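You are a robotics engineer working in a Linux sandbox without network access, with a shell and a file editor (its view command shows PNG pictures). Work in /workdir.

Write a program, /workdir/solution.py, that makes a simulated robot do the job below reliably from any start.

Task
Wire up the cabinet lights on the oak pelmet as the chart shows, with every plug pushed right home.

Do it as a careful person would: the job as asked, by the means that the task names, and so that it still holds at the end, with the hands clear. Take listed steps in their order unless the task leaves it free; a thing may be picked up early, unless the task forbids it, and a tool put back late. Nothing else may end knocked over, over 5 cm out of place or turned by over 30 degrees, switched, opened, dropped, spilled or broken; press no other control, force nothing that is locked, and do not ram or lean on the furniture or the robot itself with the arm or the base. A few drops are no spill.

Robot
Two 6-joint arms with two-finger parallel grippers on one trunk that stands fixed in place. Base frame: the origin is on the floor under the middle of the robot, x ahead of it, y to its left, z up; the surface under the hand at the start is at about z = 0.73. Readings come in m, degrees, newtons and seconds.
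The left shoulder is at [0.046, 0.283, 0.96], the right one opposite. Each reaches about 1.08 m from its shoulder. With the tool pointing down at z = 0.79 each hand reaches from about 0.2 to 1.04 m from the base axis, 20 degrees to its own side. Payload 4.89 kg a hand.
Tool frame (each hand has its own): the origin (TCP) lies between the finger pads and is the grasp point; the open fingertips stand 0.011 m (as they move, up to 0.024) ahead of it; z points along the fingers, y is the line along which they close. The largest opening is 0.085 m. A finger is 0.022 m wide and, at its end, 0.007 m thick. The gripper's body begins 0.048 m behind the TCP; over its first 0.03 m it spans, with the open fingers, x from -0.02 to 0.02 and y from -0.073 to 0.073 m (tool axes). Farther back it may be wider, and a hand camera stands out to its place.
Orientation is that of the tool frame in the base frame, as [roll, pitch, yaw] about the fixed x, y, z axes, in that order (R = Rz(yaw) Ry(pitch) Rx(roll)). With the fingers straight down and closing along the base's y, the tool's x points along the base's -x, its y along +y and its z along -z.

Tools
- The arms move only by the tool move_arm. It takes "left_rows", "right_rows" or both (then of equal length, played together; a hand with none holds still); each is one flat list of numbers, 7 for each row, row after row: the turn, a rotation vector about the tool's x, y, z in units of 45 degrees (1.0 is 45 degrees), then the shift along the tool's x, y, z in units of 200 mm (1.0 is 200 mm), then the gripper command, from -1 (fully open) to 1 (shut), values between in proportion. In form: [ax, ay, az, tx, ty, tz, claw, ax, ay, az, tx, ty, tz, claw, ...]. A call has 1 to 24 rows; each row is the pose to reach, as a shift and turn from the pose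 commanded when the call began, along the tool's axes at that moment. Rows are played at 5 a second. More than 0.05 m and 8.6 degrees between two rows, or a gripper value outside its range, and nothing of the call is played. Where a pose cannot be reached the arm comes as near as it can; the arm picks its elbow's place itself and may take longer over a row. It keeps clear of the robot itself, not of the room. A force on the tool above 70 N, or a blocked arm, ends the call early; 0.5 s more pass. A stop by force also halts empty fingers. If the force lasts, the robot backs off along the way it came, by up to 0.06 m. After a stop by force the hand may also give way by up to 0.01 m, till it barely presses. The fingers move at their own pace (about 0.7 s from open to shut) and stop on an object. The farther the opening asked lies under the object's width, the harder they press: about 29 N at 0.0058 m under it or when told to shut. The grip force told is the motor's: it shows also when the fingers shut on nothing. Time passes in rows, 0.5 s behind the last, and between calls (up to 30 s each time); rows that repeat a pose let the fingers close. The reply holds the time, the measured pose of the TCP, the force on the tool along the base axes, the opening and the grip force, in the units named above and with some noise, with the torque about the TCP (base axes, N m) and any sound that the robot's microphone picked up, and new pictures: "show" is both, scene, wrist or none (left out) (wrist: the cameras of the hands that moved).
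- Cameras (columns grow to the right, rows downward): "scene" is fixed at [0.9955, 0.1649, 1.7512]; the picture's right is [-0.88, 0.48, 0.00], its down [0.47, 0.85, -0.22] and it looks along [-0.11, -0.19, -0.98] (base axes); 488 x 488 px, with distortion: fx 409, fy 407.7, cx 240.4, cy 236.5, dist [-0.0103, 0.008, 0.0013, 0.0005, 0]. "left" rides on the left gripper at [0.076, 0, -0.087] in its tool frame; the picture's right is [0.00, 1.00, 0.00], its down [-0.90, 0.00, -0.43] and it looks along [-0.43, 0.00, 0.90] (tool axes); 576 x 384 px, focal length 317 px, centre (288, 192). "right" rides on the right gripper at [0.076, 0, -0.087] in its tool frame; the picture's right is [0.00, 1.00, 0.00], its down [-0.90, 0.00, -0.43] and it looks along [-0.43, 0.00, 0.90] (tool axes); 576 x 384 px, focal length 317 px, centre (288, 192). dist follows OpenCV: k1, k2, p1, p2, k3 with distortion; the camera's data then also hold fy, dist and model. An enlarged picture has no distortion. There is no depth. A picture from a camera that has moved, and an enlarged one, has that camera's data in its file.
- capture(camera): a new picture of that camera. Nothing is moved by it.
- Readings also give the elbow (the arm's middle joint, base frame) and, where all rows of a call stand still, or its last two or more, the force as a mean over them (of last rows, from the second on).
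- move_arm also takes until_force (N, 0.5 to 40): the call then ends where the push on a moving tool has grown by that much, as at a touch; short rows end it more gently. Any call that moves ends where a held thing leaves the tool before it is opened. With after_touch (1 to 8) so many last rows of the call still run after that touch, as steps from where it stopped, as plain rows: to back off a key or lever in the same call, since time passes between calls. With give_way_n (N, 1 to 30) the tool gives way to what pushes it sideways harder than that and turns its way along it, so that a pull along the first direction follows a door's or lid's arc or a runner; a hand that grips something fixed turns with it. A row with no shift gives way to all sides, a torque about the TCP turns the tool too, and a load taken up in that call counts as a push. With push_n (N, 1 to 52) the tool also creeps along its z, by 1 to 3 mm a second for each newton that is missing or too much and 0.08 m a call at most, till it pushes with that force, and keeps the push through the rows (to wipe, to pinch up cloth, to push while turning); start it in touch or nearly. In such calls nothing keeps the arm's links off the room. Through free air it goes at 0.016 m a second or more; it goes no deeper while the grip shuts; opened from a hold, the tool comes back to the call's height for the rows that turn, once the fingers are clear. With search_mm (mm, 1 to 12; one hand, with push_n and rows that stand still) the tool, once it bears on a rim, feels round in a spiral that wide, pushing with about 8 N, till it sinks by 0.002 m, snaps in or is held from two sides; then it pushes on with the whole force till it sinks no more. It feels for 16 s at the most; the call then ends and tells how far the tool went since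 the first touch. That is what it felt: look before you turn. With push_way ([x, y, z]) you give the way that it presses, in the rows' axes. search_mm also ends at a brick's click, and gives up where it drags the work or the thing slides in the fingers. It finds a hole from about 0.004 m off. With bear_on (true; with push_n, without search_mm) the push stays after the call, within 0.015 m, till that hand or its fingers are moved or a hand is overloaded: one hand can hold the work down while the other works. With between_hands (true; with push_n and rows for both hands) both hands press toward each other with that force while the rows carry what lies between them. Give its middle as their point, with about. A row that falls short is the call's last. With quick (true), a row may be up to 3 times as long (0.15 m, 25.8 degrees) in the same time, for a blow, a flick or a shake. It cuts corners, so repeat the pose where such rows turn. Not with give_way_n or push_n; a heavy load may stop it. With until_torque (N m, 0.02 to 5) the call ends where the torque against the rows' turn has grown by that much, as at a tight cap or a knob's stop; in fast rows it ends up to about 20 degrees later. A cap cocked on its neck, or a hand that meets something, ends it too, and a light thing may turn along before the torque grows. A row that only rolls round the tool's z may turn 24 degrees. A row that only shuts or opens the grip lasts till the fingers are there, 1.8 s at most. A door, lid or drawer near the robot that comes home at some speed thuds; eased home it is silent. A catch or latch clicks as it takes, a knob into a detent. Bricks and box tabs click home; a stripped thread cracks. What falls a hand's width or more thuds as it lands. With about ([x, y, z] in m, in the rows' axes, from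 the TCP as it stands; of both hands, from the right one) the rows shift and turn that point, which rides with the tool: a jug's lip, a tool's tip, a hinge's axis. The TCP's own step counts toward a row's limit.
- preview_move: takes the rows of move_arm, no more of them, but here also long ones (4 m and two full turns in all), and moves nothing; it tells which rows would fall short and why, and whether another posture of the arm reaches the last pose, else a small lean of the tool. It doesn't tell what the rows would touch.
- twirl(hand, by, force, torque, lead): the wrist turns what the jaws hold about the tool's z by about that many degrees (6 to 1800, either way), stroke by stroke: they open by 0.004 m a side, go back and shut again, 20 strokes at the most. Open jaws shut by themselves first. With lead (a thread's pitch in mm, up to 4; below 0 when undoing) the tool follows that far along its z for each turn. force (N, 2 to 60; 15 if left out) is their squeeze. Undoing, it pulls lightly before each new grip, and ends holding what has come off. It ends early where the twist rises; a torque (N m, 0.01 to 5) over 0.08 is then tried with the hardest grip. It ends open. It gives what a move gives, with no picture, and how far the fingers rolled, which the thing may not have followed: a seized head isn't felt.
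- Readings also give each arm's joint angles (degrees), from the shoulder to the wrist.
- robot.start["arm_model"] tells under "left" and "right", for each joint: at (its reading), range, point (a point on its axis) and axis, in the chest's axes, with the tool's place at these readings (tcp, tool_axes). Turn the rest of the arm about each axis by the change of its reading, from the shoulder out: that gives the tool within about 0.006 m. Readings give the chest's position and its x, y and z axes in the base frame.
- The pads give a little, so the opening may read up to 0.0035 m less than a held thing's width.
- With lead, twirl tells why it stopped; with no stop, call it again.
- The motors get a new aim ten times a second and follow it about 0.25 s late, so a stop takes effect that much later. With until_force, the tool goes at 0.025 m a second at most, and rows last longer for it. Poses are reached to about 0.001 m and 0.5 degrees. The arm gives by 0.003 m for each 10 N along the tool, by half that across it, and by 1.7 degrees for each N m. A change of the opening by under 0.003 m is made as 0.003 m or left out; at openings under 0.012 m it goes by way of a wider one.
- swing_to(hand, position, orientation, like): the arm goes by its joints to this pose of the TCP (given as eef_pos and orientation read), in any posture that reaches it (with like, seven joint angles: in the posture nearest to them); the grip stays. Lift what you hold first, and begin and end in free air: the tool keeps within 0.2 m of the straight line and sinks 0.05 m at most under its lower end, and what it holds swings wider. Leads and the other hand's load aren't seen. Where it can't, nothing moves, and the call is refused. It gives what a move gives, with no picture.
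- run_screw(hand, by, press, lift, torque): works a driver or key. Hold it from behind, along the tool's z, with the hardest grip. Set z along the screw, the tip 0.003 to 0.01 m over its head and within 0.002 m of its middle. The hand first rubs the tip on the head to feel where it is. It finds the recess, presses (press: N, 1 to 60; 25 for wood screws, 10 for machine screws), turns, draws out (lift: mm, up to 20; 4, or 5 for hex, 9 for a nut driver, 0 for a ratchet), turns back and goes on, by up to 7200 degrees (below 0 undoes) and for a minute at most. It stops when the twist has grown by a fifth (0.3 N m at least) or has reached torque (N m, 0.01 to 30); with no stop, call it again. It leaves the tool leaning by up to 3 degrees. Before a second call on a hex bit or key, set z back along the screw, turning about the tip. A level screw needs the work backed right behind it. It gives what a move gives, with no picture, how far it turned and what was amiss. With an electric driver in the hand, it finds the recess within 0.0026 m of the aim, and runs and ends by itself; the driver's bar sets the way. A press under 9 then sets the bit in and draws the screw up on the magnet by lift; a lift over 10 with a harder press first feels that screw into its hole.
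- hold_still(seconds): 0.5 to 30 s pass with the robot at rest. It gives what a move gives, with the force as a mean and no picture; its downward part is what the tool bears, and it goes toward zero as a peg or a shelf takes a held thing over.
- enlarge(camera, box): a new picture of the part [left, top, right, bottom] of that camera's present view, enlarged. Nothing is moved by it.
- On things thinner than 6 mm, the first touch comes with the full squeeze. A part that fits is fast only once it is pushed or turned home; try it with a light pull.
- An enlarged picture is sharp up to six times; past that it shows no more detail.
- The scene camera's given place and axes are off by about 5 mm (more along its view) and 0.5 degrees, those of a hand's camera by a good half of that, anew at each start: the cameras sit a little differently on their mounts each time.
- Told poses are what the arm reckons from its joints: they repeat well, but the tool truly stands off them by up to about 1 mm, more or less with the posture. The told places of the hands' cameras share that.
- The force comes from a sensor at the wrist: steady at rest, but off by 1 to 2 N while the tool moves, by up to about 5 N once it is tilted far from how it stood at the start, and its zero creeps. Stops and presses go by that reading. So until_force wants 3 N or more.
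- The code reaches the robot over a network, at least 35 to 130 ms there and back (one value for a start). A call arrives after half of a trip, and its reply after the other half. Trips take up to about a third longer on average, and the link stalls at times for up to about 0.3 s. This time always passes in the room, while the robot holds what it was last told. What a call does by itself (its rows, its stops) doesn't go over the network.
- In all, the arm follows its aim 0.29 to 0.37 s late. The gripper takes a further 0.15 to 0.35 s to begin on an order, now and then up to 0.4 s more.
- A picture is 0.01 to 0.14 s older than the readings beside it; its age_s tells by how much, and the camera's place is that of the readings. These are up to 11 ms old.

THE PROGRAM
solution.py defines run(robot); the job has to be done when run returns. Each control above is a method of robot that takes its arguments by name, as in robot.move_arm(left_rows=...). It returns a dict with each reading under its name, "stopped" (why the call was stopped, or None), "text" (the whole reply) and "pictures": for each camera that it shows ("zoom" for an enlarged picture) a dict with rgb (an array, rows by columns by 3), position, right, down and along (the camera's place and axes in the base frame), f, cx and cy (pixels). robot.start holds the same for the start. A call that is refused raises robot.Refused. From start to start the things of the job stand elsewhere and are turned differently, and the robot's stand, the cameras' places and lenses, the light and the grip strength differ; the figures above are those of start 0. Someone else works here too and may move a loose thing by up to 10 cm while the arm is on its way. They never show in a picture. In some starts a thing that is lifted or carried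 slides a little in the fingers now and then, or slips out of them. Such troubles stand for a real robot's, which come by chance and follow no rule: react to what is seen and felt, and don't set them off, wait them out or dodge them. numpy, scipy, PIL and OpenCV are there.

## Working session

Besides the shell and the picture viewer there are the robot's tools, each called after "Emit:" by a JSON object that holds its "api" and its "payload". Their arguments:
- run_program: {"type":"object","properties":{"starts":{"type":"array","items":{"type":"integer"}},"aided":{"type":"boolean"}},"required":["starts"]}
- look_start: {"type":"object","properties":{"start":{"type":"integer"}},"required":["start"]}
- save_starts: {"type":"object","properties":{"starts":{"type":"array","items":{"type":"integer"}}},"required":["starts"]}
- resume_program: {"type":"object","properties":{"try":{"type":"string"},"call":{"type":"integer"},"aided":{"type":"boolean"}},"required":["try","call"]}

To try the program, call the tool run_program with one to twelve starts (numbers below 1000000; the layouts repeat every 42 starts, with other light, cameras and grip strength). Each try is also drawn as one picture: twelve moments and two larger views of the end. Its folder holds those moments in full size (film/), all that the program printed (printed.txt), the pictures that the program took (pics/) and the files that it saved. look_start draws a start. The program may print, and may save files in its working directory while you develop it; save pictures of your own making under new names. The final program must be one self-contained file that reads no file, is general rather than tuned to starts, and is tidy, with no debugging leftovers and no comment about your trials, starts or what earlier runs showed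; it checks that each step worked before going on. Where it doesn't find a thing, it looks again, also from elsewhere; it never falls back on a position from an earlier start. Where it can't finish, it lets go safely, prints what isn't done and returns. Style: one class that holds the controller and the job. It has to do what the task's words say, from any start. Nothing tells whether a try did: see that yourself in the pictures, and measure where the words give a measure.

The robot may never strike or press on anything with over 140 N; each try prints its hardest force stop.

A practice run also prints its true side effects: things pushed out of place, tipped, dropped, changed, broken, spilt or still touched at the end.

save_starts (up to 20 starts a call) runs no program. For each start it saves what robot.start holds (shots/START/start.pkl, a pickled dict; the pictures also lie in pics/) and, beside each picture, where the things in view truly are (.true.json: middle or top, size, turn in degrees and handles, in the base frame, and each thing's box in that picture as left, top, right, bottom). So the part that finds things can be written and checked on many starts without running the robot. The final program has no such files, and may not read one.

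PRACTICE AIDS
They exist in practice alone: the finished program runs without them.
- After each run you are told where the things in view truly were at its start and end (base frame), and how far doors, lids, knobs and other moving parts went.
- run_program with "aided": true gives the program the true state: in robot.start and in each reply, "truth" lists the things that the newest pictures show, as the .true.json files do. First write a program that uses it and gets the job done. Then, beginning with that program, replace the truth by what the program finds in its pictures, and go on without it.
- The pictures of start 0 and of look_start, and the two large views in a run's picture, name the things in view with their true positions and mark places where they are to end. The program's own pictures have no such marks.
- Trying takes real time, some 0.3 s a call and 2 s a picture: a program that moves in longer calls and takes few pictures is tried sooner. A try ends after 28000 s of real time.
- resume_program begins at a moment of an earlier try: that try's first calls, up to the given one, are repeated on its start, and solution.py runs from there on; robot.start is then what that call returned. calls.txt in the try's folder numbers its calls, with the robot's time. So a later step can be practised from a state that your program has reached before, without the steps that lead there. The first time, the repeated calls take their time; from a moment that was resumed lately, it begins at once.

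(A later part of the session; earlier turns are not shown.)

```bash
cd /workdir && cat src/40_handling.py
```

```text
    # ---------------------------------------------------------------- planning a grip

    def fixtures(self, hand, point):
        """Points on the pelmet and on the seated plugs, near this point."""
        row, _ = self.whereabouts(self.sockets[hand])
        face = [(0, up) for up in np.linspace(0.02, UNIT_HEIGHT, 6)]
        profile = [(0.004, 0.004), (0.004, 0.014), *face, (-0.025, 0.068)]
        clouds = [self.spot(np.arange(row[0] - 0.1, row[-1] + 0.07, 0.005)[:, None], out, up) for out, up in profile]
        shell = box_corners(np.linspace(-BODY[0], BODY[0], 7), *np.outer(BODY[1:], [-1, 1]))
        stub = box_corners(-BODY[0] - np.linspace(0, 0.02, 6), *np.outer([0.003, 0.003], [-1, 1]))
        clouds += [placed(np.vstack([shell, stub]), self.home(hand, socket)) for socket in self.seated]
        points = np.vstack(clouds)
        return points[np.linalg.norm(points - point, axis=1) < 0.14]

    def hanging(self, points):
        """How far a cord that droops from a seated plug may be off the table at these points."""
        tails = self.sockets["left"][sorted(self.seated)] + (2 * BODY[0] + BOOT_LENGTH) * self.out
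        distance = np.linalg.norm((points[:, None] - tails)[..., :2], axis=2).min(1, initial=1.0)
        return np.interp(distance, [0.02, 0.085], [SOCKET_HEIGHT, 0])

    def clutter(self, scene, plug):
        """Points on top of the other cords, and of the other plugs, that lie round this plug."""
        mask = (scene.masks["red"] | scene.masks["white"]) & ~self.cover(scene, plug.colour, plug.pose, 3)
        stout = morph(mask, cv2.MORPH_OPEN, 19)
        near = np.linalg.norm(scene.grid[::3, ::3] - plug.pose[0], axis=2) < 0.06
        cords, plugs = (scene.grid[::3, ::3][near & part[::3, ::3]] for part in (mask & ~stout, stout))
        cords = cords[abs((cords - plug.pose[0]) @ plug.pose[1][:, 1]) > BODY[1]]
        return cords + np.outer(self.hanging(cords), UP), seen_at(scene.view, plugs, self.table + 2 * BODY[2])

    def grips(self, scene, plug, hand):
        """The ways in which this hand can take the plug, each with a cost."""
        fixtures = self.fixtures(hand, plug.pose[0])
        cords, plugs = self.clutter(scene, plug)
        pin = plug.pose[1][:, 0]
        frame = turn(heading(pin) * UP) @ turn([0, -np.arcsin(pin[2]), 0])
        ahead, aside, _ = placed(np.vstack([cords, plugs]), inverse((plug.pose[0], frame))).T
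        beside = ahead[abs(aside) < 0.014]
        snagged = np.sum(abs(beside - 0.015) < 0.017) > 5
        flanked = min(np.sum(abs(beside - 0.021) < 0.008), np.sum(abs(beside + 0.018) < 0.01)) > 5
        retreat = snagged * (0.004 * UP - 0.045 * pin * [1, 1, 0])  # draws the pin out from under a cord
        grips = []
        for yaw, lean, roll in itertools.product((0, np.pi), (0, -10, 10, 20), (0, -6, 6, -11, 11, -16, 16, -20, 20)):
            axes = frame @ turn(np.radians([roll, 0, 0])) @ turn(np.radians([0, -lean, 0])) @ downward(yaw)
            if not all(self.reachable(hand, plug.pose[0] - FINGERTIP * axes[:, 2] + by + up * UP, axes)
                       for by in (0, retreat) for up in (-0.005, 0.07)):
                continue
            for opening, back, floor in itertools.product((0.026, 0.019), (0.006, 0.002, 0.011), (0.0014, 0.0042)):
                position = plug.pose[0] - back * pin - 0.005 * UP - FINGERTIP * axes[:, 2]
                tips = box_corners((-PAD, PAD), np.array([-1, 1]) * (opening / 2 + 0.006), [FINGERTIP])
                raised = max(self.table + floor - placed(tips, (position, axes))[:, 2].min(), 0)
                tool = position + raised * UP, axes
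                room = gripper_clearance(np.vstack([fixtures, fixtures - retreat]), tool, opening)
                if raised > 0.006 or room < 0.002:
                    continue
                x, y, z = placed(cords, inverse(tool)).T
                under = (abs(x) < PAD + 0.001) & (abs(y) < opening / 2 + 0.009)
                cost = (abs(lean) / 10 + abs(roll) / 4 + 700 * raised + 250 * abs(back - 0.006) + (opening < 0.02)
                        + 1000 * max(0.006 - room, 0) + 0.1 * under.sum() + 0.2 * (z[under] < FINGERTIP).sum()
                        + 3000 * max(0.002 - gripper_clearance(plugs, tool, opening), 0) + 2 * snagged + 20 * flanked)
                grips.append(Record(cost=cost, hand=hand, tool=tool, opening=opening, firm=raised < 0.0035,
                                    retreat=retreat, hold=squared(compose(inverse(tool), (plug.pose[0], frame)))))
        return grips

    def shyness(self, point):
        """The cost of gripping where that has been tried before."""
        return 12 * sum(np.linalg.norm((place - point)[:2]) < 0.015 for place in self.handled)

    def errand(self, grip, socket):
        """What it costs to bring a plug that is taken like this to the socket; None if it can't get there."""
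        hand = grip.hand
        position, axes = compose(self.home(hand, socket), inverse(grip.hold))
        if not grip.firm or not all(self.reachable(hand, position + out * self.out, axes) for out in (0, 0.05)):
            return None
        swung = abs(self.yaw(hand, position, axes) - self.yaw(hand, *grip.tool))
        if swung > np.radians(190) or gripper_clearance(self.fixtures(hand, position), (position, axes), 0.02) < 0.0015:
            return None
        return 0.4 * swung ** 2

    def best_grip(self, grips, socket):
        """The cheapest of these grips. One that isn't direct only serves to lay the plug somewhere better."""
        best = Record(total=np.inf)
        for grip in sorted(grips, key=lambda grip: grip.cost):
            if grip.cost < best.total:
                errand = self.errand(grip, socket)
                total = grip.cost + (DETOUR + 1 if errand is None else errand)
                best = min(best, Record(**vars(grip), total=total, direct=errand is not None), key=lambda g: g.total)
        return best

    # ---------------------------------------------------------------- taking and laying down

    @staticmethod
    def triangulate(views, colour, flat):
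        """The pose of a plug that may rest on a cord or hang, given how it would lie if it were flat."""
        guesses = [(seen_at(views[0], flat[0], flat[0][2] + up), flat[1]) for up in (0, 0.007, 0.015)]
        pose, share = max((fit_plug(views, colour, guess, [4, 4, 6, 8, 15, 8], 0.003) for guess in guesses),
                          key=lambda fit: fit[1])
        if share < 0.4:
            raise RuntimeError("the plug is not where it was seen")
        if pose[0][2] - flat[0][2] < 0.0016 and abs(pose[1][2, 0]) < 0.07:
            pose, _ = fit_plug(views, colour, flat, [3, 3, 0.2, 1, 0.1, 8])
        return pose

    def take(self, plug, grip, socket):
        """Look closely at the plug from two places, and grip it. Returns the grip that was used."""
        def plan():
            chosen = self.best_grip(self.grips(scene, plug, hand), socket)
            if chosen.total > limit:
                raise RuntimeError("there is less room to take the plug than it seemed")
            self.opening[hand] = chosen.opening
            return chosen

        hand, colour, (position, axes) = grip.hand, plug.colour, plug.pose
        attitude, limit = grip.tool[1], grip.total + 0.7 * self.shyness(position)
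        hovers = [(position + attitude @ ([ahead, 0, -0.2] - CAMERA_PLACE), attitude) for ahead in (0.035, 0.05, 0.075)]
        inward = unit((self.arms[hand].base - position) * [1, 1, 0])
        hovers = [(place + back * inward, attitude) for back in (0, 0.02, 0.05) for place, _ in hovers]
        if not self.look_from(hand, hovers):
            raise RuntimeError("the plug is out of reach")
        along, out = self.whereabouts(position)
        views = [self.close_up(hand, position, 2)]
        scene = self.top_view(views[0], hand, (along - 0.09, along + 0.09), (out - 0.09, out + 0.09))
        same = [other for other in self.free_plugs(scene, colour)
                if np.linalg.norm(other.pose[0] - position) < 0.012 and other.pose[1][:, 0] @ axes[:, 0] > 0.8]
        if not same:
            raise RuntimeError("the plug is not where it was seen")
        plug = same[0]
        plug.pose, _ = fit_plug(views, colour, plug.pose, [3, 3, 0.1, 1, 0.1, 8])
        position, axes = plan().tool
        self.travel(hand, position + 0.07 * UP, axes, step=0.025)
        self.shift(hand, -0.045 * UP, step=0.025, rest=2)
        views.append(self.close_up(hand, plug.pose[0], 3))
        plug.pose = self.triangulate(views, colour, plug.pose)
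        grip = plan()
        grip.hold = self.grasp(hand, grip.tool, plug.pose)
        if grip.retreat.any():
            position, axes = self.pose(hand)
            self.move(hand, (position + grip.retreat * UP, axes), (position + grip.retreat, axes),
                      step=0.005, until_force=6)
        return grip

    def lower(self, hand, position, axes):
        """Come down gently on a pose, and stop at a touch."""
        self.among_cords.add(hand)
        self.move(hand, (position + 0.018 * UP, axes), (position, axes), step=0.003, until_force=4)
        return np.linalg.norm(self.pose(hand)[0] - position) < 0.004

    def grasp(self, hand, tool, pose):
        """Come down and shut on the plug at this pose. Returns its pose in the hand."""
        if not self.lower(hand, *tool):
            raise RuntimeError("something is in the fingers' way")
        self.set_fingers(hand, 0.0)
        if not self.holds_plug(hand):
            raise RuntimeError("the fingers did not shut on the plug alone")
        return squared(compose(inverse(self.pose(hand)), pose))

    def holds_plug(self, hand):
        return abs(self.state[hand + "_opening"] - 2 * BODY[1]) < 0.002

    def let_go(self, hand, opening=0.021):
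        """Open a little, and draw the hand up clear of the work."""
        if self.opening[hand] == 0:
            self.set_fingers(hand, max(opening, self.state[hand + "_opening"] + 0.006))
        position, axes = self.pose(hand)
        if (rise := self.table + 0.115 - position[2]) > 0.002:
            self.travel(hand, position + rise * UP, axes, step=0.02, rest=0)

    def put_down(self, hand):
        """Lower whatever the hand holds to the table, and let go."""
        if self.opening[hand] == 0 and self.state[hand + "_opening"] > 0.001:
            self.shift(hand, (self.table + FINGERTIP + 0.005 - self.pose(hand)[0][2]) * UP, step=0.004, until_force=4)
        self.let_go(hand)

    def carry(self, hand, position, axes, rest=0):
        """Bring what the hand holds to a pose. Where a cord draws tight, go back to slacken it."""
        start, attitude = self.pose(hand)
        if self.travel(hand, position, axes, step=0.015, rest=rest, until_force=6):
            self.strained |= self.seated
            self.travel(hand, np.r_[start[:2], self.pose(hand)[0][2]], attitude, step=0.015, until_force=12)
            raise RuntimeError("the lead is caught or has slipped")

    def lift(self, hand):
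        """Raise a plug over the seated ones, and far enough from the face to be turned."""
        position, axes = self.pose(hand)
        position = np.r_[position[:2], self.table + SOCKET_HEIGHT + 0.045]
        self.carry(hand, position, axes)
        if (away := 0.055 - self.whereabouts(position)[1]) > 0:
            self.carry(hand, position + away * self.out, axes)

    def open_ground(self, points):
        """How far these points are from anything that lies on the table."""
        columns, rows = np.moveaxis(self.on_map(self.scene, points), -1, 0)
        return ndimage.map_coordinates(self.scene.room, [rows, columns], order=1)

    def lay_down(self, hand, hold, socket):
        """Lay the held plug on open ground before its socket. Returns where."""
        self.lift(hand)
        station, _ = self.whereabouts((2 * self.sockets[hand][socket] + self.sockets[hand][self.far_end[socket]]) / 3)
        choices = np.array(list(itertools.product(np.linspace(-0.1, 0.1, 11), np.linspace(0.075, 0.165, 7),
                                                  np.radians([0, -35, 35, -70, 70, -110, 110]))))
        poses = [(self.spot(station + aside, out, BODY[2] + 0.001), turn((heading(-self.out) + skew) * UP))
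                 for aside, out, skew in choices]
        room = self.open_ground(np.array([placed(np.outer([-0.015, 0, 0.012], [1, 0, 0]), pose) for pose in poses]))
        costs = 400 * np.maximum(0.025 - room.min(1), 0) + abs(choices - [0, 0.1, 0]) @ [20, 20, 2]
        for k in np.argsort(costs):
            position, axes = compose(poses[k], inverse(hold))
            if (all(self.reachable(hand, position + up * UP, axes) for up in (0, 0.05))
                    and abs(self.yaw(hand, position, axes) - self.yaw(hand, *self.pose(hand))) < np.radians(150)):
                self.carry(hand, position + 0.048 * UP, axes)
                self.lower(hand, position, axes)
                self.let_go(hand)
                return poses[k][0]
        raise RuntimeError("there is no place to lay the plug")

    def drags(self, cord, k, anchor, socket):
        """Where a cord that is taken at point k may be pulled to: the cost, the place and the turn of each."""
        pulls = np.array([length * turn(angle * UP)[:, 0] for angle in np.radians(np.arange(0, 360, 15))
                          for length in (0.06, 0.09, 0.12, 0.16)])
        plug = cord[0] + (BODY[0] + BOOT_LENGTH) * unit(cord[0] - cord[3])
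        for end in np.linspace(cord[k], cord[k] + pulls, 10):
            leash = plug - end
            plug = end + leash * np.minimum(1, (k * STRIDE + 0.028) / np.linalg.norm(leash, axis=1, keepdims=True))
        body = plug + np.multiply.outer([-0.018, 0, 0.018], unit(leash))
        dragged = np.linalg.norm(cord[k:] - end[:, None], axis=2) > 0.7 * STRIDE * np.arange(len(cord) - k)
        strand = np.linspace(end, cord[k + dragged.sum(1) - 1], 20)
        twist = wrap(heading(-leash.T) - heading(cord[k + 2] - cord[k - 2]))
        cost = (twist ** 2 + 400 * np.maximum(0.022 - self.open_ground(body).min(0), 0)
                + 100 * np.maximum(0.02 - self.open_ground(end), 0)
                + 300 * np.maximum(0.05 - np.linalg.norm(strand - plug, axis=2).min(0), 0)
                + 40 * np.maximum(np.linalg.norm(plug - self.sockets["left"][socket], axis=1) - 0.2, 0))
        along, out = self.whereabouts(np.array([*body, end]))
        good = (abs(along) < 0.42).all(0) & (abs(out - 0.21) < 0.15).all(0)
        good &= np.linalg.norm(body[0] - cord[0], axis=1) > 0.025
        if anchor:
            good &= np.linalg.norm(end - anchor.pose[0], axis=1) < (len(cord) - k) * STRIDE - 0.015
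        return zip(cost[good], end[good], np.clip(twist[good], -1.2, 1.2))

    def best_tow(self, hand, cord, anchor, socket):
        """Where to take a cord and where to drag it, so that the plug at its start comes into the open.
        anchor is the plug that holds the cord's far end, if any."""
        options, hanging = [], self.hanging(cord)
        tips = box_corners((-0.008, 0, 0.008), (-0.012, 0.012), [0])
        for k in range(6, len(cord) - 30, 2):
            yaw = heading(cord[k + 2] - cord[k - 2])
            starts = cord[k] + np.outer([0, -0.005, 0.005], turn(yaw * UP)[:, 1])
            room = [self.open_ground(placed(tips, (start, turn(yaw * UP)))).min() for start in starts]
            if max(room) > 0.003 and self.open_ground(cord[k - 3:k + 4]).max() < 0.001:
                cost = 0.06 * k + 1000 * max(0.008 - max(room), 0) + 1000 * hanging[k] + self.shyness(cord[k])
                start = starts[np.argmax(room)]
                options += [(cost + more, start, yaw, end, twist)
                            for more, end, twist in self.drags(cord, k, anchor, socket)]
        for cost, start, yaw, end, twist in sorted(options, key=lambda option: option[0])[:400]:
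            for facing in sorted((yaw, yaw + np.pi), key=np.cos):
                tool, goal = ((np.r_[place[:2], self.table + FINGERTIP + 0.001], downward(facing + by))
                              for place, by in ((start, 0), (end, twist)))
                if all(self.reachable(hand, place, axes) and self.reachable(hand, place + 0.09 * UP, axes)
                       and gripper_clearance(self.fixtures(hand, place), (place, axes), 0.02) > 0.003
                       for place, axes in (tool, goal)):
                    return Record(cost=cost, hand=hand, tool=tool, goal=goal)
        return None

    def tow(self, plan):
        """Drag a plug into the open by its cord."""
        hand, (position, axes) = plan.hand, plan.tool
        self.use(hand)
        self.opening[hand] = 0.017
        self.travel(hand, position + 0.09 * UP, axes)
        self.shift(hand, -0.06 * UP, step=0.025)
        if not self.lower(hand, position, axes) or not 0.001 < self.set_fingers(hand, 0.0) < 3 * CORD_RADIUS:
            raise RuntimeError("the fingers did not shut on the cord alone")
        self.lift(hand)
        position, axes = plan.goal
        self.carry(hand, position + 0.045 * UP, axes)
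        self.put_down(hand)

    # ---------------------------------------------------------------- plugging in

    def held(self, hand, colour, hold):
        """Where the plug now lies in the hand; None if it has slid too far to be pushed in."""
        if not self.holds_plug(hand):
            return None
        guess = compose(self.pose(hand), hold)
        pose, share = fit_plug([self.close_up(hand, guess[0], 3)], colour, guess, [1, 0.5, 1, 1, 1, 1], 0.003)
        now = squared(compose(inverse(self.pose(hand)), pose))
        return now if share > 0.4 and np.linalg.norm(now[0] - hold[0]) < 0.003 else None

    def enter(self, hand, hold, socket):
        """Carry the plug to the socket and feel its pin into the hole. Returns its pose in the hand, or None."""
        colour, home = self.colour[socket], self.home(hand, socket)
        position, axes = compose(home, inverse(hold))
        self.lift(hand)
        self.carry(hand, position + 0.045 * self.out + 0.025 * UP, axes, rest=2)
        if (hold := self.held(hand, colour, hold)) is None:
            return None
        position, axes = compose(home, inverse(hold))
        before = position + (PIN_LENGTH[colour] + 0.003) * self.out
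        self.carry(hand, before + 0.004 * self.out + 0.022 * UP, axes)
        self.carry(hand, before, axes, rest=1)
        self.snapped = False
        self.latched.discard(socket)
        self.tries[socket] += 1
        width = min(2 + 2 * self.tries[socket], 10)
        tip = placed(np.array([BODY[0] + PIN_LENGTH[colour], 0, 0]), hold)
        self.play(hand, [self.pose(hand)] * 3, push_n=16, search_mm=width, push_way=hold[1][:, 0].tolist(),
                  about=tip.tolist())
        depth, aside, above = compose(inverse(home), compose(self.pose(hand), hold))[0] + [PIN_LENGTH[colour], 0, 0]
        if self.snapped or (depth > 0.003 and np.hypot(aside, above) < 0.0006 * width):
            return hold
        self.shift(hand, 0.035 * self.out, step=0.006)
        return None

    def push_home(self, hand, hold, socket):
        """Push straight in, allowing for the arm's give, till the plug snaps; then press it against its seat."""
        def push(force):
            aim = np.r_[ARM_GIVE * force, offset], turn([0, -WRIST_GIVE * force * hold[0][2], 0])
            goal = compose(compose(home, aim), inverse(hold))
            self.move(hand, goal, step=0.001, rest=6, until_force=min(force + 6, 40))
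            self.shift(hand, ARM_GIVE * (self.force(hand) @ self.out) * 0.8 * self.out)

        home = self.home(hand, socket)
        offset = np.clip(compose(inverse(home), compose(self.pose(hand), hold))[0][1:], -0.0003, 0.0003)
        for force in (FIRM_PUSH, HARD_PUSH):
            if not self.snapped and socket not in self.latched & self.strained:
                push(force)
        if self.snapped:
            self.latched.add(socket)
        if socket in self.latched:
            push(FIRM_PUSH)
        self.strained.discard(socket)

    def inspect(self, hand, socket):
        """The pose of the plug in a socket, if any: seen from above and, unless it is clearly home, from aside too."""
        position, axes = self.home(hand, socket)
        toward = np.sign((self.arms[hand].base - position) @ self.along) * self.along
        views = []
        for aside in (0, 0.06):
            shifts = np.outer(aside + np.array([0, 0.02, 0.04]), toward)
            if not self.look_from(hand, [self.vantage(position + 0.19 * UP + by, position + by / 2) for by in shifts]):
                raise RuntimeError("the socket is out of reach")
            views.append(self.close_up(hand, position, 3))
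            guesses = [(position + out * self.out, axes) for out in (0, 0.004, 0.008)]
            pose, share = max((fit_plug(views, self.colour[socket], guess, [3, 2, 2, 5, 8, 5]) for guess in guesses),
                              key=lambda fit: fit[1])
            if share > 0.78 and self.is_home(hand, pose, socket):
                break
        return pose if share > 0.3 else None

    def is_home(self, hand, pose, socket):
        return (pose[0] - self.home(hand, socket)[0]) @ self.out < 0.0017

    def regrip(self, hand, pose, socket):
        """Take a fresh grip on a plug that is in its socket, and set it straight. Returns its pose in the hand."""
        pin = pose[1][:, 0]
        axes = turn(swing(-self.out, pin)) @ downward(heading(self.out if self.out[0] < 0 else -self.out))
        position = pose[0] - 0.008 * pin - (FINGERTIP - 0.008) * axes[:, 2]
        self.opening[hand] = 0.024
        self.move(hand, (position + 0.06 * UP, axes))
        hold = self.grasp(hand, (position, axes), pose)
        position, axes = compose(self.home(hand, socket), inverse(hold))
        gap = (pose[0] - self.home(hand, socket)[0]) @ self.out
        self.snapped = False
        self.move(hand, (position + gap * self.out, axes), step=0.001, until_force=10)
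        return hold

    def verify(self, socket):
        """See whether a socket's plug is right home. One that isn't is pushed again, and at last taken out."""
        hand = min(HANDS, key=lambda hand: np.linalg.norm(self.arms[hand].base - self.sockets[hand][socket])
                   + 0.03 * (hand in self.parked))
        for pushes in range(3):
            pose = self.inspect(hand, socket)
            self.seated.discard(socket)
            if pose is None:
                return
            if socket in self.latched - self.strained and self.is_home(hand, pose, socket):
                break
            if pushes < 2:
                self.push_home(hand, self.regrip(hand, pose, socket), socket)
                self.let_go(hand)
            elif self.tries[socket] < 3:
                hold = self.regrip(hand, pose, socket)
                self.shift(hand, 0.06 * self.out, step=0.004)
                self.note_move(self.colour[socket], pose[0], self.lay_down(hand, hold, socket))
                return
        else:
            print(f"The plug in socket {socket + 1} goes no deeper, but may not be right home.")
        self.seated.add(socket)
```

```bash
cd /workdir && cat src/50_job.py && cat dev_head.py e7.py e8.py mkres.py ed.py s.sh
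```

```text
    # ---------------------------------------------------------------- the job

    def smothering(self, socket, plugs):
        """The cost of burying these plugs under the lead that will hang from this socket."""
        a, b = self.whereabouts(self.sockets["left"][[socket, self.far_end[socket]]])[0]
        sag = np.sqrt(max((CORD_LENGTH[self.colour[socket]] - 0.06) ** 2 - (a - b) ** 2, 0)) / 2
        share = np.linspace(-1, 1, 41)[:, None]
        cord = self.spot((a + b + share * (b - a)) / 2, 0.055 + sag * (1 - abs(share)))
        return sum(np.interp(np.linalg.norm(cord - plug.pose[0], axis=1).min(), [0.02, 0.06], [5, 0]) for plug in plugs)

    def choices(self, plugs, doubt):
        """Which plug may go to which socket next, each with a cost. A pairing counts if its margin beats doubt."""
        loose = [plug for plug in plugs if plug.socket is None]
        for plug, socket in itertools.product(loose, self.colour.keys() - self.seated):
            mate = plug.mate if plug.certainty > doubt else None
            if plug.colour != self.colour[socket]:
                continue
            if mate and mate.socket == self.far_end[socket]:
                yield -25, plug, socket
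            free = mate.socket is None if mate else all(p.socket is None for p in plugs if p.colour == plug.colour)
            if free and self.far_end[socket] not in self.seated:
                mouth = self.sockets["left"][socket]
                cost = 5 * np.linalg.norm(plug.pose[0] - mouth)
                cost += self.smothering(socket, [p for p in loose if p is not plug and p is not mate])
                if mate:
                    mate_on_left = (mate.pose[0] - plug.pose[0]) @ plug.pose[1][:, 1] > 0
                    cost += 3 * (mate_on_left != (self.far_end[socket] < socket))
                    cost += 300 * max(0.07 - np.linalg.norm(mate.pose[0] - mouth - 0.04 * self.out), 0)
                yield cost + 50 * self.whereabouts(plug.pose[0])[1] + 10 * (not mate), plug, socket

    def next_step(self, attempt):
        """The best thing to do with the leads as they lie, as a function to call."""
        colours = sorted({self.colour[k] for k in self.colour.keys() - self.seated})
        plugs = [plug for colour in colours for plug in self.trace_leads(self.scene, colour)]
        for plug in plugs:
            over = [(abs(placed(other.cord, inverse(plug.pose))) < [0.019, 0.009, 1]).all(1).sum() for other in plugs]
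            plug.grips, plug.hindrance = {}, self.shyness(plug.pose[0]) + 20 * (max(over) > 7)
        best = Record(cost=np.inf)

        def consider(cost, hand, place, *action):
            if (cost := cost + (hand in self.parked)) < best.cost:
                best.cost, best.place, best.action = cost, place, functools.partial(*action)

        def consider_tow(cost, hand, cord, anchor, socket):
            if cost + DETOUR < best.cost and (plan := self.best_tow(hand, cord, anchor, socket)):
                consider(cost + DETOUR + plan.cost, hand, plan.tool[0], self.tow, plan)

        choices = sorted(self.choices(plugs, CERTAIN - 3 * attempt), key=lambda choice: choice[0])
        for (cost, plug, socket), hand in itertools.product(choices, HANDS):
            if cost < best.cost:
                if hand not in plug.grips:
                    plug.grips[hand] = self.grips(self.scene, plug, hand)
                grip = self.best_grip(plug.grips[hand], socket)
                consider(cost + grip.total + plug.hindrance, hand, plug.pose[0], self.plug_in, plug, grip, socket)
        for (cost, plug, socket), hand in itertools.product(choices, HANDS):
            consider_tow(cost, hand, plug.cord, self.far_end[socket] in self.seated and plug.mate, socket)
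        for plug, hand in itertools.product(plugs, HANDS):
            if attempt > 1 and plug.socket is not None and not plug.mate:
                consider_tow(0, hand, plug.cord[::-1], plug, self.far_end[plug.socket])
        if best.cost == np.inf:
            raise RuntimeError("no plug that is needed can be taken")
        self.handled.append(best.place)
        return best.action

    def plug_in(self, plug, grip, socket):
        """Put the plug in its socket, or lay it where it can be taken properly."""
        grip = self.take(plug, grip, socket)
        hand = grip.hand
        hold = grip.direct and self.enter(hand, grip.hold, socket)
        if not hold:
            self.note_move(plug.colour, plug.pose[0], self.lay_down(hand, grip.hold, socket))
            return
        self.note_move(plug.colour, plug.pose[0], self.home(hand, socket)[0])
        self.push_home(hand, hold, socket)
        self.let_go(hand)
        self.verify(socket)

    def advance(self, attempt):
        self.scene = self.survey(attempt)
        known = set(self.seated)
        for socket in range(SOCKETS):
            if self.looks_taken(self.scene, socket) != (socket in known):
                self.verify(socket)
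        if self.seated == known:
            self.next_step(attempt)()

    def wire_up(self):
        setbacks = 0
        for _ in range(6 * SOCKETS):
            before = len(self.seated)
            try:
                self.free_hands()
                if before < SOCKETS:
                    self.advance(setbacks)
                else:
                    for socket in range(SOCKETS):
                        self.verify(socket)
                    if len(self.seated) == SOCKETS:
                        return
            except TROUBLES as trouble:
                print(f"Trying again: {trouble}.")
            setbacks = 0 if len(self.seated) > before else setbacks + 1
            if setbacks > 14:
                break
        raise RuntimeError("too many tries failed")

    def free_hands(self):
        for hand in set(HANDS) - self.parked:
            self.put_down(hand)
            self.withdraw(hand)

    def run(self):
        try:
            self.find_pelmet()
            self.read_chart()
            self.find_sockets()
            self.wire_up()
            print("All leads are plugged in as the chart shows.")
        except TROUBLES as trouble:
            empty = [k + 1 for k in range(SOCKETS) if k not in self.seated]
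            print(f"Not done, as {trouble}: sockets {empty}, counted from the driver, have no plug home.")
        try:
            self.free_hands()
            for hand in HANDS:
                self.park(hand)
        except TROUBLES as trouble:
            print(f"The hands could not be drawn clear: {trouble}.")


def run(robot):
    Wiring(robot).run()

import pickle, time, builtins, traceback
LOG = open('out.txt', 'w')
np.set_printoptions(suppress=True, linewidth=200, precision=4, legacy='1.25')
def dbg(*a): builtins.print(*a, file=LOG, flush=True)
def pstr(p): return f"{(p[0]*1e3).round(1)} {Rotation.from_matrix(p[1]).as_euler('xyz',degrees=True).round(1)}"
KEEP=[]
_fit=fit_plug
def fit_plug(views,colour,guess,*a,**k):
    r=_fit(views,colour,guess,*a,**k); KEEP.append(('fit',list(views),colour,guess,a,k,r))
    dbg('  fit',len(KEEP)-1,len(views),pstr(r[0]),round(r[1],2),'| tool',pstr(compose(inverse(views[-1].tool),r[0])))
    return r
class Spy:
    def __init__(s,r): s.r=r; s.start=r.start; s.Refused=r.Refused; s.n=0
    def __getattr__(s,name):
        def f(**k):
            s.n+=1
            o=getattr(s.r,name)(**k)
            if name=='move_arm':
                h='left' if 'left_rows' in k else 'right'
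                opt={a:b for a,b in k.items() if 'rows' not in a and a not in('push_way','about')}
                extra={a:b for a,b in o.items() if not a.startswith(('left','right','chest')) and a not in('time','text','pictures','stopped','truth')}
                if o['stopped'] or extra or VERB[0]: dbg('   #',s.n,o['time'],h,opt,(o['stopped'] or '')[:75],o[h+'_eef_pos'],o[h+'_orientation'],o[h+'_force'],o[h+'_opening'],extra)
            return o
        return f
VERB=[0]
def dump(w): pickle.dump((KEEP,{k:v for k,v in vars(w).items() if k not in('robot','state')}),open('log.pkl','wb'))
def print(*a): dbg('PRINT',*a)
class Dev(Wiring):
    def mm(s,p): return np.multiply(s.whereabouts(p),1e3).round()
    def survey(s,a):
        sc=super().survey(a); KEEP.append(('survey',sc.view,sc.hand,{c:[p.copy() for p in v] for c,v in s.pairs.items()},set(s.seated)))
        dbg('survey',sum(k[0]=='survey' for k in KEEP)-1,sc.hand,'call',s.robot.n,'t',s.state['time'],sorted(s.seated)); return sc
    def trace_leads(s,sc,c):
        P=super().trace_leads(sc,c)
        dbg('  seen',c,' '.join('%s(%d,%d,%d)>%s:%.0f'%('' if p.socket is None else 'S',*s.mm(p.pose[0]),np.degrees(wrap(heading(p.pose[1][:,0])-heading(-s.out))),p.mate and [q is p.mate for q in P].index(True),p.certainty) for p in P)); return P
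    def take(s,p,g,k):
        dbg('TAKE',p.colour,s.mm(p.pose[0]),'->',k,g.hand,round(g.total,1),g.direct)
        g=super().take(p,g,k); dbg(' took',round(g.total,1),g.direct,pstr(g.hold),s.state[g.hand+'_opening'],'retreat' if g.retreat.any() else ''); return g
    def held(s,h,c,hold):
        r=super().held(h,c,hold); dbg(' held' if r else 'SLID',r and pstr(r),len(KEEP)-1); return r
    def push_home(s,h,hold,k):
        rel=lambda: pstr(compose(inverse(s.home(h,k)),compose(s.pose(h),hold)))
        a=rel(); b=s.snapped; st=k in s.strained&s.latched; super().push_home(h,hold,k); r=s.snapped; dbg('REPUSH' if st else ' push' if r else 'NOSNAP',a,b,rel(),r)
    def inspect(s,h,k):
        r=super().inspect(h,k); dbg(' inspect' if r and s.is_home(h,r,k) else 'NOTHOME',k,r and pstr(compose(inverse(s.home(h,k)),r)),len(KEEP)-1); return r
    def looks_taken(s,sc,k):
        r=super().looks_taken(sc,k)
        if r!=(k in s.seated): dbg('DOUBT',k,r)
        return r
    def lay_down(s,*a):
        r=super().lay_down(*a); dbg('LAID',s.mm(r)); return r
    def tow(s,p):
        dbg('TOW',p.hand,s.mm(p.tool[0]),s.mm(p.goal[0]),round(p.cost,1)); VERB[0]=1
        try: super().tow(p)
        finally: VERB[0]=0
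def run(robot):
    w=Dev(Spy(robot))
    try: w.run()
    except Exception: dbg('CRASH',traceback.format_exc())
    dbg('END',w.state['time'],w.origin,w.along); w.scene=None; dump(w)
def save(n,v): cv2.imwrite(n,v.rgb[...,::-1])
def run(robot):
    w=Dev(Spy(robot)); w.__dict__.update(pickle.loads(STATE)); w.seated=set(SEATED); w.latched=set(SEATED); w.strained=set(); w.handled=[]; w.tries=[0]*10
    w.pairs={c:[] for c in CORD_LENGTH}; w.parked={'right'}; VERB[0]=1
    try:
        w.opening['left']=.021
        save('my_a.png',w.picture('left'))
        t=w.pose('left')[0]
        w.travel('right',*w.vantage(t+[0.05,-.28,.12],t,np.pi*1.4),rest=2)
        save('my_b.png',w.close_up('right',t,3))
        w.set_fingers('left',.085)
        save('my_c.png',w.picture('left'))
        save('my_d.png',w.close_up('right',t,3))
    except Exception: dbg('CRASH',traceback.format_exc())
    w.scene=None; dump(w)
import pickle,sys
from off import *
K,d=pickle.load(open(f'runs/{sys.argv[1]}/log.pkl','rb'))
print('STATE=',repr(pickle.dumps(d))); print('SEATED=',sys.argv[2])
import re,glob
def sub(old,new,cnt=1):
    hits=[f for f in glob.glob('/workdir/src/*.py') if old in open(f).read()]
    assert len(hits)==1,(hits,old)
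    s=open(hits[0]).read(); assert cnt==0 or s.count(old)==cnt,(s.count(old),old)
    open(hits[0],'w').write(s.replace(old,new))
def func(new,name=None):
    name=name or re.search(r'def (\w+)\(',new).group(1)
    for f in glob.glob('/workdir/src/*.py'):
        s=open(f).read(); m=re.search(r'^( *)def %s\(.*\n(?:\1 +.*\n|\n(?=\n*\1 ))*'%name,s,re.M)
        if m:
            new=new.strip('\n')
            open(f,'w').write(s[:m.start()]+(new+'\n' if new else '')+s[m.end()+(0 if new else 1):]); return
    raise KeyError(name)
#!/bin/bash
# brief summary of a batch
for d in runs/$1_*; do echo "== $d takes $(grep -c ^TAKE $d/out.txt) snaps $(grep -c '^ push' $d/out.txt)"; grep -E "^(PRINT|CRASH|SLID|NOSNAP|REPUSH|LAID|TOW|DOUBT|NOTHOME|END|[A-Za-z]*Error)" $d/out.txt | cut -c1-150 | uniq -c; grep -o "'heard': '[^']*'" $d/out.txt | sort | uniq -c | tr '\n' ' '; grep -c leant $d/out.txt; done
```

```bash
cd /workdir && for f in off.py sv.py sv2.py t1.py fv.py pl.py; do echo "--- $f"; cat $f; done; ls runs | tail -30; nproc; df -h . | tail -1
```

```text
--- off.py
import glob,pickle,time,sys
exec(''.join(open(f).read() for f in sorted(glob.glob('/workdir/src/*.py'))))
from mont import mont
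np.set_printoptions(suppress=True, linewidth=200, precision=4, legacy='1.25')
def mk(d):
    w=Wiring.__new__(Wiring); w.__dict__.update(d); return w
def draw_fit(v,c,pose):
    im=v.rgb.copy()
    f=plug_edges(v,c,pose,.0007)
    if f:
      for q,e,w in zip(project(v,placed(f[0],pose)),f[2],f[3]):
        cv2.circle(im,tuple(np.round(q).astype(int)),1,(0,255,0),-1)
        if w>.4: cv2.circle(im,tuple(np.round(e).astype(int)),0,(0,0,255),-1)
    return im
def pstr(p): return f"{(p[0]*1e3).round(1)} {Rotation.from_matrix(p[1]).as_euler('xyz',degrees=True).round(1)}"
def draw_scene(w,scene,plugs,f=.5):
    im=sample(scene.view.rgb,project(scene.view,scene.grid))
    m=im//2; m[scene.masks['white']]=255; m[scene.masks['red']]=(255,0,0); m[~scene.seen]=(0,0,60)
    cols=[(0,255,0),(0,160,255),(255,255,0),(255,0,255),(0,255,255),(255,128,0)]
    for k,p in enumerate(plugs):
        a,b=w.on_map(scene,placed(np.array([[-.013,0,0],[.03,0,0]]),p.pose)).astype(int)
        cv2.arrowedLine(m,tuple(a),tuple(b),cols[k%6],3)
        if getattr(p,'cord',None) is not None:
            for q in w.on_map(scene,p.cord)[k%3::3]: cv2.circle(m,tuple(q.astype(int)),3,cols[k%6],-1)
    return [cv2.resize(x,None,fx=f,fy=f,interpolation=cv2.INTER_AREA) for x in (im,m)]
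--- sv.py
from off import *
K,d=pickle.load(open(f'runs/{sys.argv[1]}/log.pkl','rb')); w=mk(d)
S=[k for k in K if k[0]=='survey']; ims=[]
both='m' in sys.argv
for i in [a for a in sys.argv[2:] if a!='m']:
    _,v,h,pairs,seated=S[int(i)]; w.seated=seated; w.pairs=pairs
    sc=w.top_view(v,h,(-.4,.44),(0,.40)); P=[]
    if both:
      for c in CORD_LENGTH:
        try: P+=w.trace_leads(sc,c)
        except Exception as e: print(e)
    a=draw_scene(w,sc,P,.44 if both else .3)
    cv2.putText(a[0],i,(5,20),0,.7,(255,255,0),2)
    ims+=a if both else a[:1]
mont(ims,2 if both else 3,'v/a.png')
--- sv2.py
from off import *
ims=[]
for a in sys.argv[1:]:
    if '_' in a: K,d=pickle.load(open(f'runs/{a}/log.pkl','rb')); w=mk(d); S=[k for k in K if k[0]=='survey']; r=a[-3:]; continue
    _,v,h,pairs,seated=S[int(a)]; w.seated=seated
    sc=w.top_view(v,h,(-.2,.3),(0,.30)); im=draw_scene(w,sc,[],.36)[0]
    cv2.putText(im,r+':'+a,(5,208),0,.7,(255,255,0),2); ims.append(im)
mont(ims,4,'v/a.png')
--- t1.py
from off import *
ims=[]
for a in sys.argv[1:]:
    if '_' in a: K,d=pickle.load(open(f'runs/{a}/log.pkl','rb')); w=mk(d); S=[k for k in K if k[0]=='survey']; r=a[-3:]; continue
    _,v,h,pairs,seated=S[int(a)]; w.seated=seated; w.pairs=pairs; w.handled=[]
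    sc=w.scene=w.top_view(v,h,(-.2,.36),(0,.30)); t=time.time(); P=w.trace_leads(sc,'white'); print(r,a,round(time.time()-t,1))
    for p in P:
        if p.socket is None:
            over=[(abs(placed(o.cord,inverse(p.pose)))<[.019,.009,1]).all(1).sum() for o in P]
            print('  ',np.multiply(w.whereabouts(p.pose[0]),1e3).round(),over,[round(min([g.cost for g in w.grips(sc,p,hh)],default=99),1) for hh in HANDS])
    im=draw_scene(w,sc,P,.42)[1]; cv2.putText(im,r+':'+a,(5,240),0,.7,(255,255,0),2); ims.append(im)
mont(ims,3,'v/a.png')
--- fv.py
from off import *
ims=[]; C={}
for a in sys.argv[1:]:
    if '_' in a: K,d=pickle.load(open(f'runs/{a}/log.pkl','rb')); continue
    _,views,c,g,aa,k,r=K[int(a.rstrip('*'))]
    for v in (views if a.endswith('*') else views[-1:]):
        im=cv2.resize(draw_fit(v,c,r[0]),(480,320),interpolation=cv2.INTER_AREA); cv2.putText(im,a+' %.2f'%r[1],(5,20),0,.6,(255,255,0),2); ims.append(im)
mont(ims,3,'v/a.png')
--- pl.py
from off import *
from multiprocessing import Pool
def one(a):
    r,i=a
    K,d=pickle.load(open(f'runs/{r}/log.pkl','rb')); w=mk(d); S=[k for k in K if k[0]=='survey']
    _,v,h,pairs,seated=S[i]; w.seated=seated; w.pairs=pairs; w.handled=[]; w.parked={HANDS[h=='left']}
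    sc=w.scene=w.top_view(v,h,WORK_ALONG,WORK_OUT); im=sample(v.rgb,project(v,sc.grid))[::2,::2].copy()
    px=lambda p:tuple(np.round((np.array(w.whereabouts(p))-[WORK_ALONG[0],WORK_OUT[0]])*1e3).astype(int))
    t=time.time()
    try: act=w.next_step(0)
    except RuntimeError as e: return im[:330,200:600],f'{r} {i} {e}'
    if act.func.__name__=='tow':
        p=act.args[0]; cv2.arrowedLine(im,px(p.tool[0]),px(p.goal[0]),(0,255,0),2); c=p.tool[0]; s=f'tow {p.cost:.1f}'
    else:
        p,g,k=act.args; cv2.arrowedLine(im,px(p.pose[0]),px(w.sockets[h][k]),(0,0,255),1); c=p.pose[0]; s=f'take {g.total:.1f} {g.direct}'
    x=int(np.clip(px(c)[0]-200,0,im.shape[1]-400)); im=im[:330,x:x+400].copy(); cv2.putText(im,r[2:].replace('start','')+f' {i} '+s,(3,320),0,.6,(255,255,0),2)
    return im,f'{r} {i} {s} {time.time()-t:.1f}s'
if __name__=='__main__':
    J=[]
    for a in sys.argv[1:]:
        if '_' in a: r=a
        else: J.append((r,int(a)))
    with Pool(2) as p: R=p.map(one,J)
    print('\n'.join(r[1] for r in R)); mont([r[0] for r in R],4,'v/a.png')
017_start192
017_start193
018_start174
019_start174
020_start194
020_start195
020_start196
020_start197
020_start198
020_start199
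020_start200
020_start201
020_start202
020_start203
020_start205
020_start206
021_start194
022_start207
022_start208
022_start209
022_start211
022_start212
022_start213
022_start214
022_start215
022_start218
022_start219
022_start227
022_start246
023_start212
2
/dev/vda        252G   11G   71G  14% /
```

```bash
cd /workdir && cat src/*.py > solution.py && cp -r src src_022 && for r in 207 212 214; do echo == $r; grep -E "^(survey|TAKE|TOW|PRINT|LAID)" runs/022_start$r/out.txt | cut -c1-110 | head -36; done; python sv2.py 022_start207 0 2 4 6 022_start212 0 2 4 7 022_start214 0 2 4 5
```

```text
== 207
survey 0 right call 104 t 81.9 []
TAKE red [-165.   83.] -> 3 right 1.4 True
survey 1 right call 134 t 144.8 [3]
TAKE red [-148.   41.] -> 2 right 0.3 True
survey 2 right call 165 t 203.8 [2, 3]
TAKE red [-224.  133.] -> 0 right 1.2 True
survey 3 right call 193 t 255.9 [0, 2, 3]
TAKE red [-217.  175.] -> 1 right 1.4 True
survey 4 left call 224 t 324.3 [0, 1, 2, 3]
TAKE white [ 95. 145.] -> 6 left 2.2 True
survey 5 left call 254 t 386.4 [0, 1, 2, 3, 6]
TAKE white [ 72. 181.] -> 7 left 2.2 True
survey 6 left call 282 t 442.0 [0, 1, 2, 3, 6, 7]
TAKE white [194. 171.] -> 9 left 2.0 True
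survey 7 left call 312 t 503.7 [0, 1, 2, 3, 6, 7, 9]
TAKE white [222. 206.] -> 5 left 1.8 True
survey 8 left call 340 t 561.3 [0, 1, 2, 3, 5, 6, 7, 9]
TOW left [ 54. 122.] [133. 261.] 2.6
PRINT Trying again: the lead is caught or has slipped.
survey 9 left call 359 t 594.7 [0, 1, 2, 3, 5, 6, 7, 9]
TAKE white [-31.  77.] -> 8 left 7.8 True
LAID [143. 150.]
survey 10 left call 388 t 673.5 [0, 1, 2, 3, 5, 6, 7, 9]
TOW left [ 74. 118.] [115. 272.] 3.3
PRINT Trying again: the lead is caught or has slipped.
survey 11 left call 406 t 704.5 [0, 1, 2, 3, 5, 6, 7, 9]
TOW left [ 90. 105.] [ 48. 259.] 8.9
PRINT Trying again: the lead is caught or has slipped.
survey 12 right call 426 t 742.5 [0, 1, 2, 3, 5, 6, 7, 9]
TOW left [ 84. 208.] [169. 293.] 6.1
PRINT Trying again: the lead is caught or has slipped.
survey 13 left call 446 t 781.2 [0, 1, 2, 3, 5, 6, 7, 9]
TOW left [159. 190.] [313. 149.] 1.1
PRINT Trying again: the lead is caught or has slipped.
survey 14 left call 465 t 818.6 [0, 1, 2, 3, 5, 6, 7, 9]
TAKE white [131. 136.] -> 8 left 10.0 True
== 212
survey 0 right call 98 t 74.7 []
TAKE red [-71.  75.] -> 2 right 0.8 True
survey 1 right call 128 t 139.6 [2]
TAKE red [-52. 112.] -> 3 right 0.6 True
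survey 2 right call 158 t 206.6 [2, 3]
TAKE red [-297.  137.] -> 0 right 0.9 True
survey 3 right call 188 t 269.1 [0, 2, 3]
TAKE red [-200.  213.] -> 1 right 8.4 True
survey 4 left call 220 t 343.0 [0, 1, 2, 3]
TAKE white [45. 75.] -> 4 left 1.6 True
survey 5 left call 253 t 414.4 [0, 1, 2, 3, 4]
TOW left [132.  55.] [ 52. 193.] 1.9
survey 6 left call 272 t 455.2 [0, 1, 2, 3, 4]
TAKE white [31. 83.] -> 8 left 0.5 True
survey 7 left call 300 t 511.0 [0, 1, 2, 3, 4, 8]
TAKE white [140. 225.] -> 6 left 2.3 True
survey 8 left call 329 t 570.3 [0, 1, 2, 3, 4, 6, 8]
TOW left [ 94. 153.] [184. 153.] 1.6
PRINT Trying again: a cord hangs on the fingers.
PRINT Trying again: a cord hangs on the fingers.
PRINT Trying again: a cord hangs on the fingers.
PRINT Trying again: a cord hangs on the fingers.
PRINT Trying again: a cord hangs on the fingers.
PRINT Trying again: a cord hangs on the fingers.
PRINT Trying again: a cord hangs on the fingers.
PRINT Trying again: a cord hangs on the fingers.
PRINT Trying again: a cord hangs on the fingers.
PRINT Trying again: a cord hangs on the fingers.
PRINT Trying again: a cord hangs on the fingers.
PRINT Trying again: a cord hangs on the fingers.
PRINT Trying again: a cord hangs on the fingers.
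PRINT Trying again: a cord hangs on the fingers.
PRINT Not done, as too many tries failed: sockets [6, 8, 10], counted from the driver, have no plug home.
PRINT The hands could not be drawn clear: a cord hangs on the fingers.
== 214
survey 0 right call 98 t 71.8 []
TAKE red [-114.   77.] -> 2 right 2.0 True
survey 1 right call 126 t 125.5 [2]
TAKE white [115. 176.] -> 9 left 1.0 True
survey 2 right call 158 t 195.4 [2, 9]
TAKE red [-54.  90.] -> 3 right 0.5 True
survey 3 right call 188 t 260.2 [2, 3, 9]
TAKE white [103. 217.] -> 5 left 3.9 True
survey 4 right call 221 t 337.6 [2, 3, 5, 9]
TAKE white [107.  42.] -> 6 right 7.0 True
survey 5 right call 252 t 396.1 [2, 3, 5, 6, 9]
TOW left [ 92. 151.] [247. 193.] 9.2
PRINT Trying again: the lead is caught or has slipped.
survey 6 left call 272 t 437.1 [2, 3, 5, 6, 9]
TOW left [104. 162.] [259. 204.] 10.1
PRINT Trying again: the lead is caught or has slipped.
survey 7 right call 292 t 476.7 [2, 3, 5, 6, 9]
TOW right [  4. 162.] [-54. 177.] 9.1
survey 8 left call 311 t 516.8 [2, 3, 5, 6, 9]
TOW right [-50. 144.] [-74. 231.] 10.2
PRINT Trying again: the lead is caught or has slipped.
survey 9 right call 331 t 557.9 [2, 3, 5, 6, 9]
TOW right [-25. 169.] [-163.   88.] 6.6
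survey 10 right call 349 t 599.8 [2, 3, 5, 6, 9]
TOW right [-30. 109.] [-62. 225.] 5.2
PRINT Trying again: the lead is caught or has slipped.
survey 11 left call 369 t 640.4 [2, 3, 5, 6, 9]
TOW right [-32. 114.] [-94. 213.] 17.5
PRINT Trying again: the lead is caught or has slipped.
survey 12 right call 389 t 681.2 [2, 3, 5, 6, 9]
TOW right [-92. 161.] [-150.  177.] 9.7
PRINT Trying again: the lead is caught or has slipped.
survey 13 left call 409 t 720.9 [2, 3, 5, 6, 9]
TOW right [-92. 158.] [-144.  188.] 22.4
PRINT Trying again: the lead is caught or has slipped.
survey 14 right call 429 t 760.7 [2, 3, 5, 6, 9]
```

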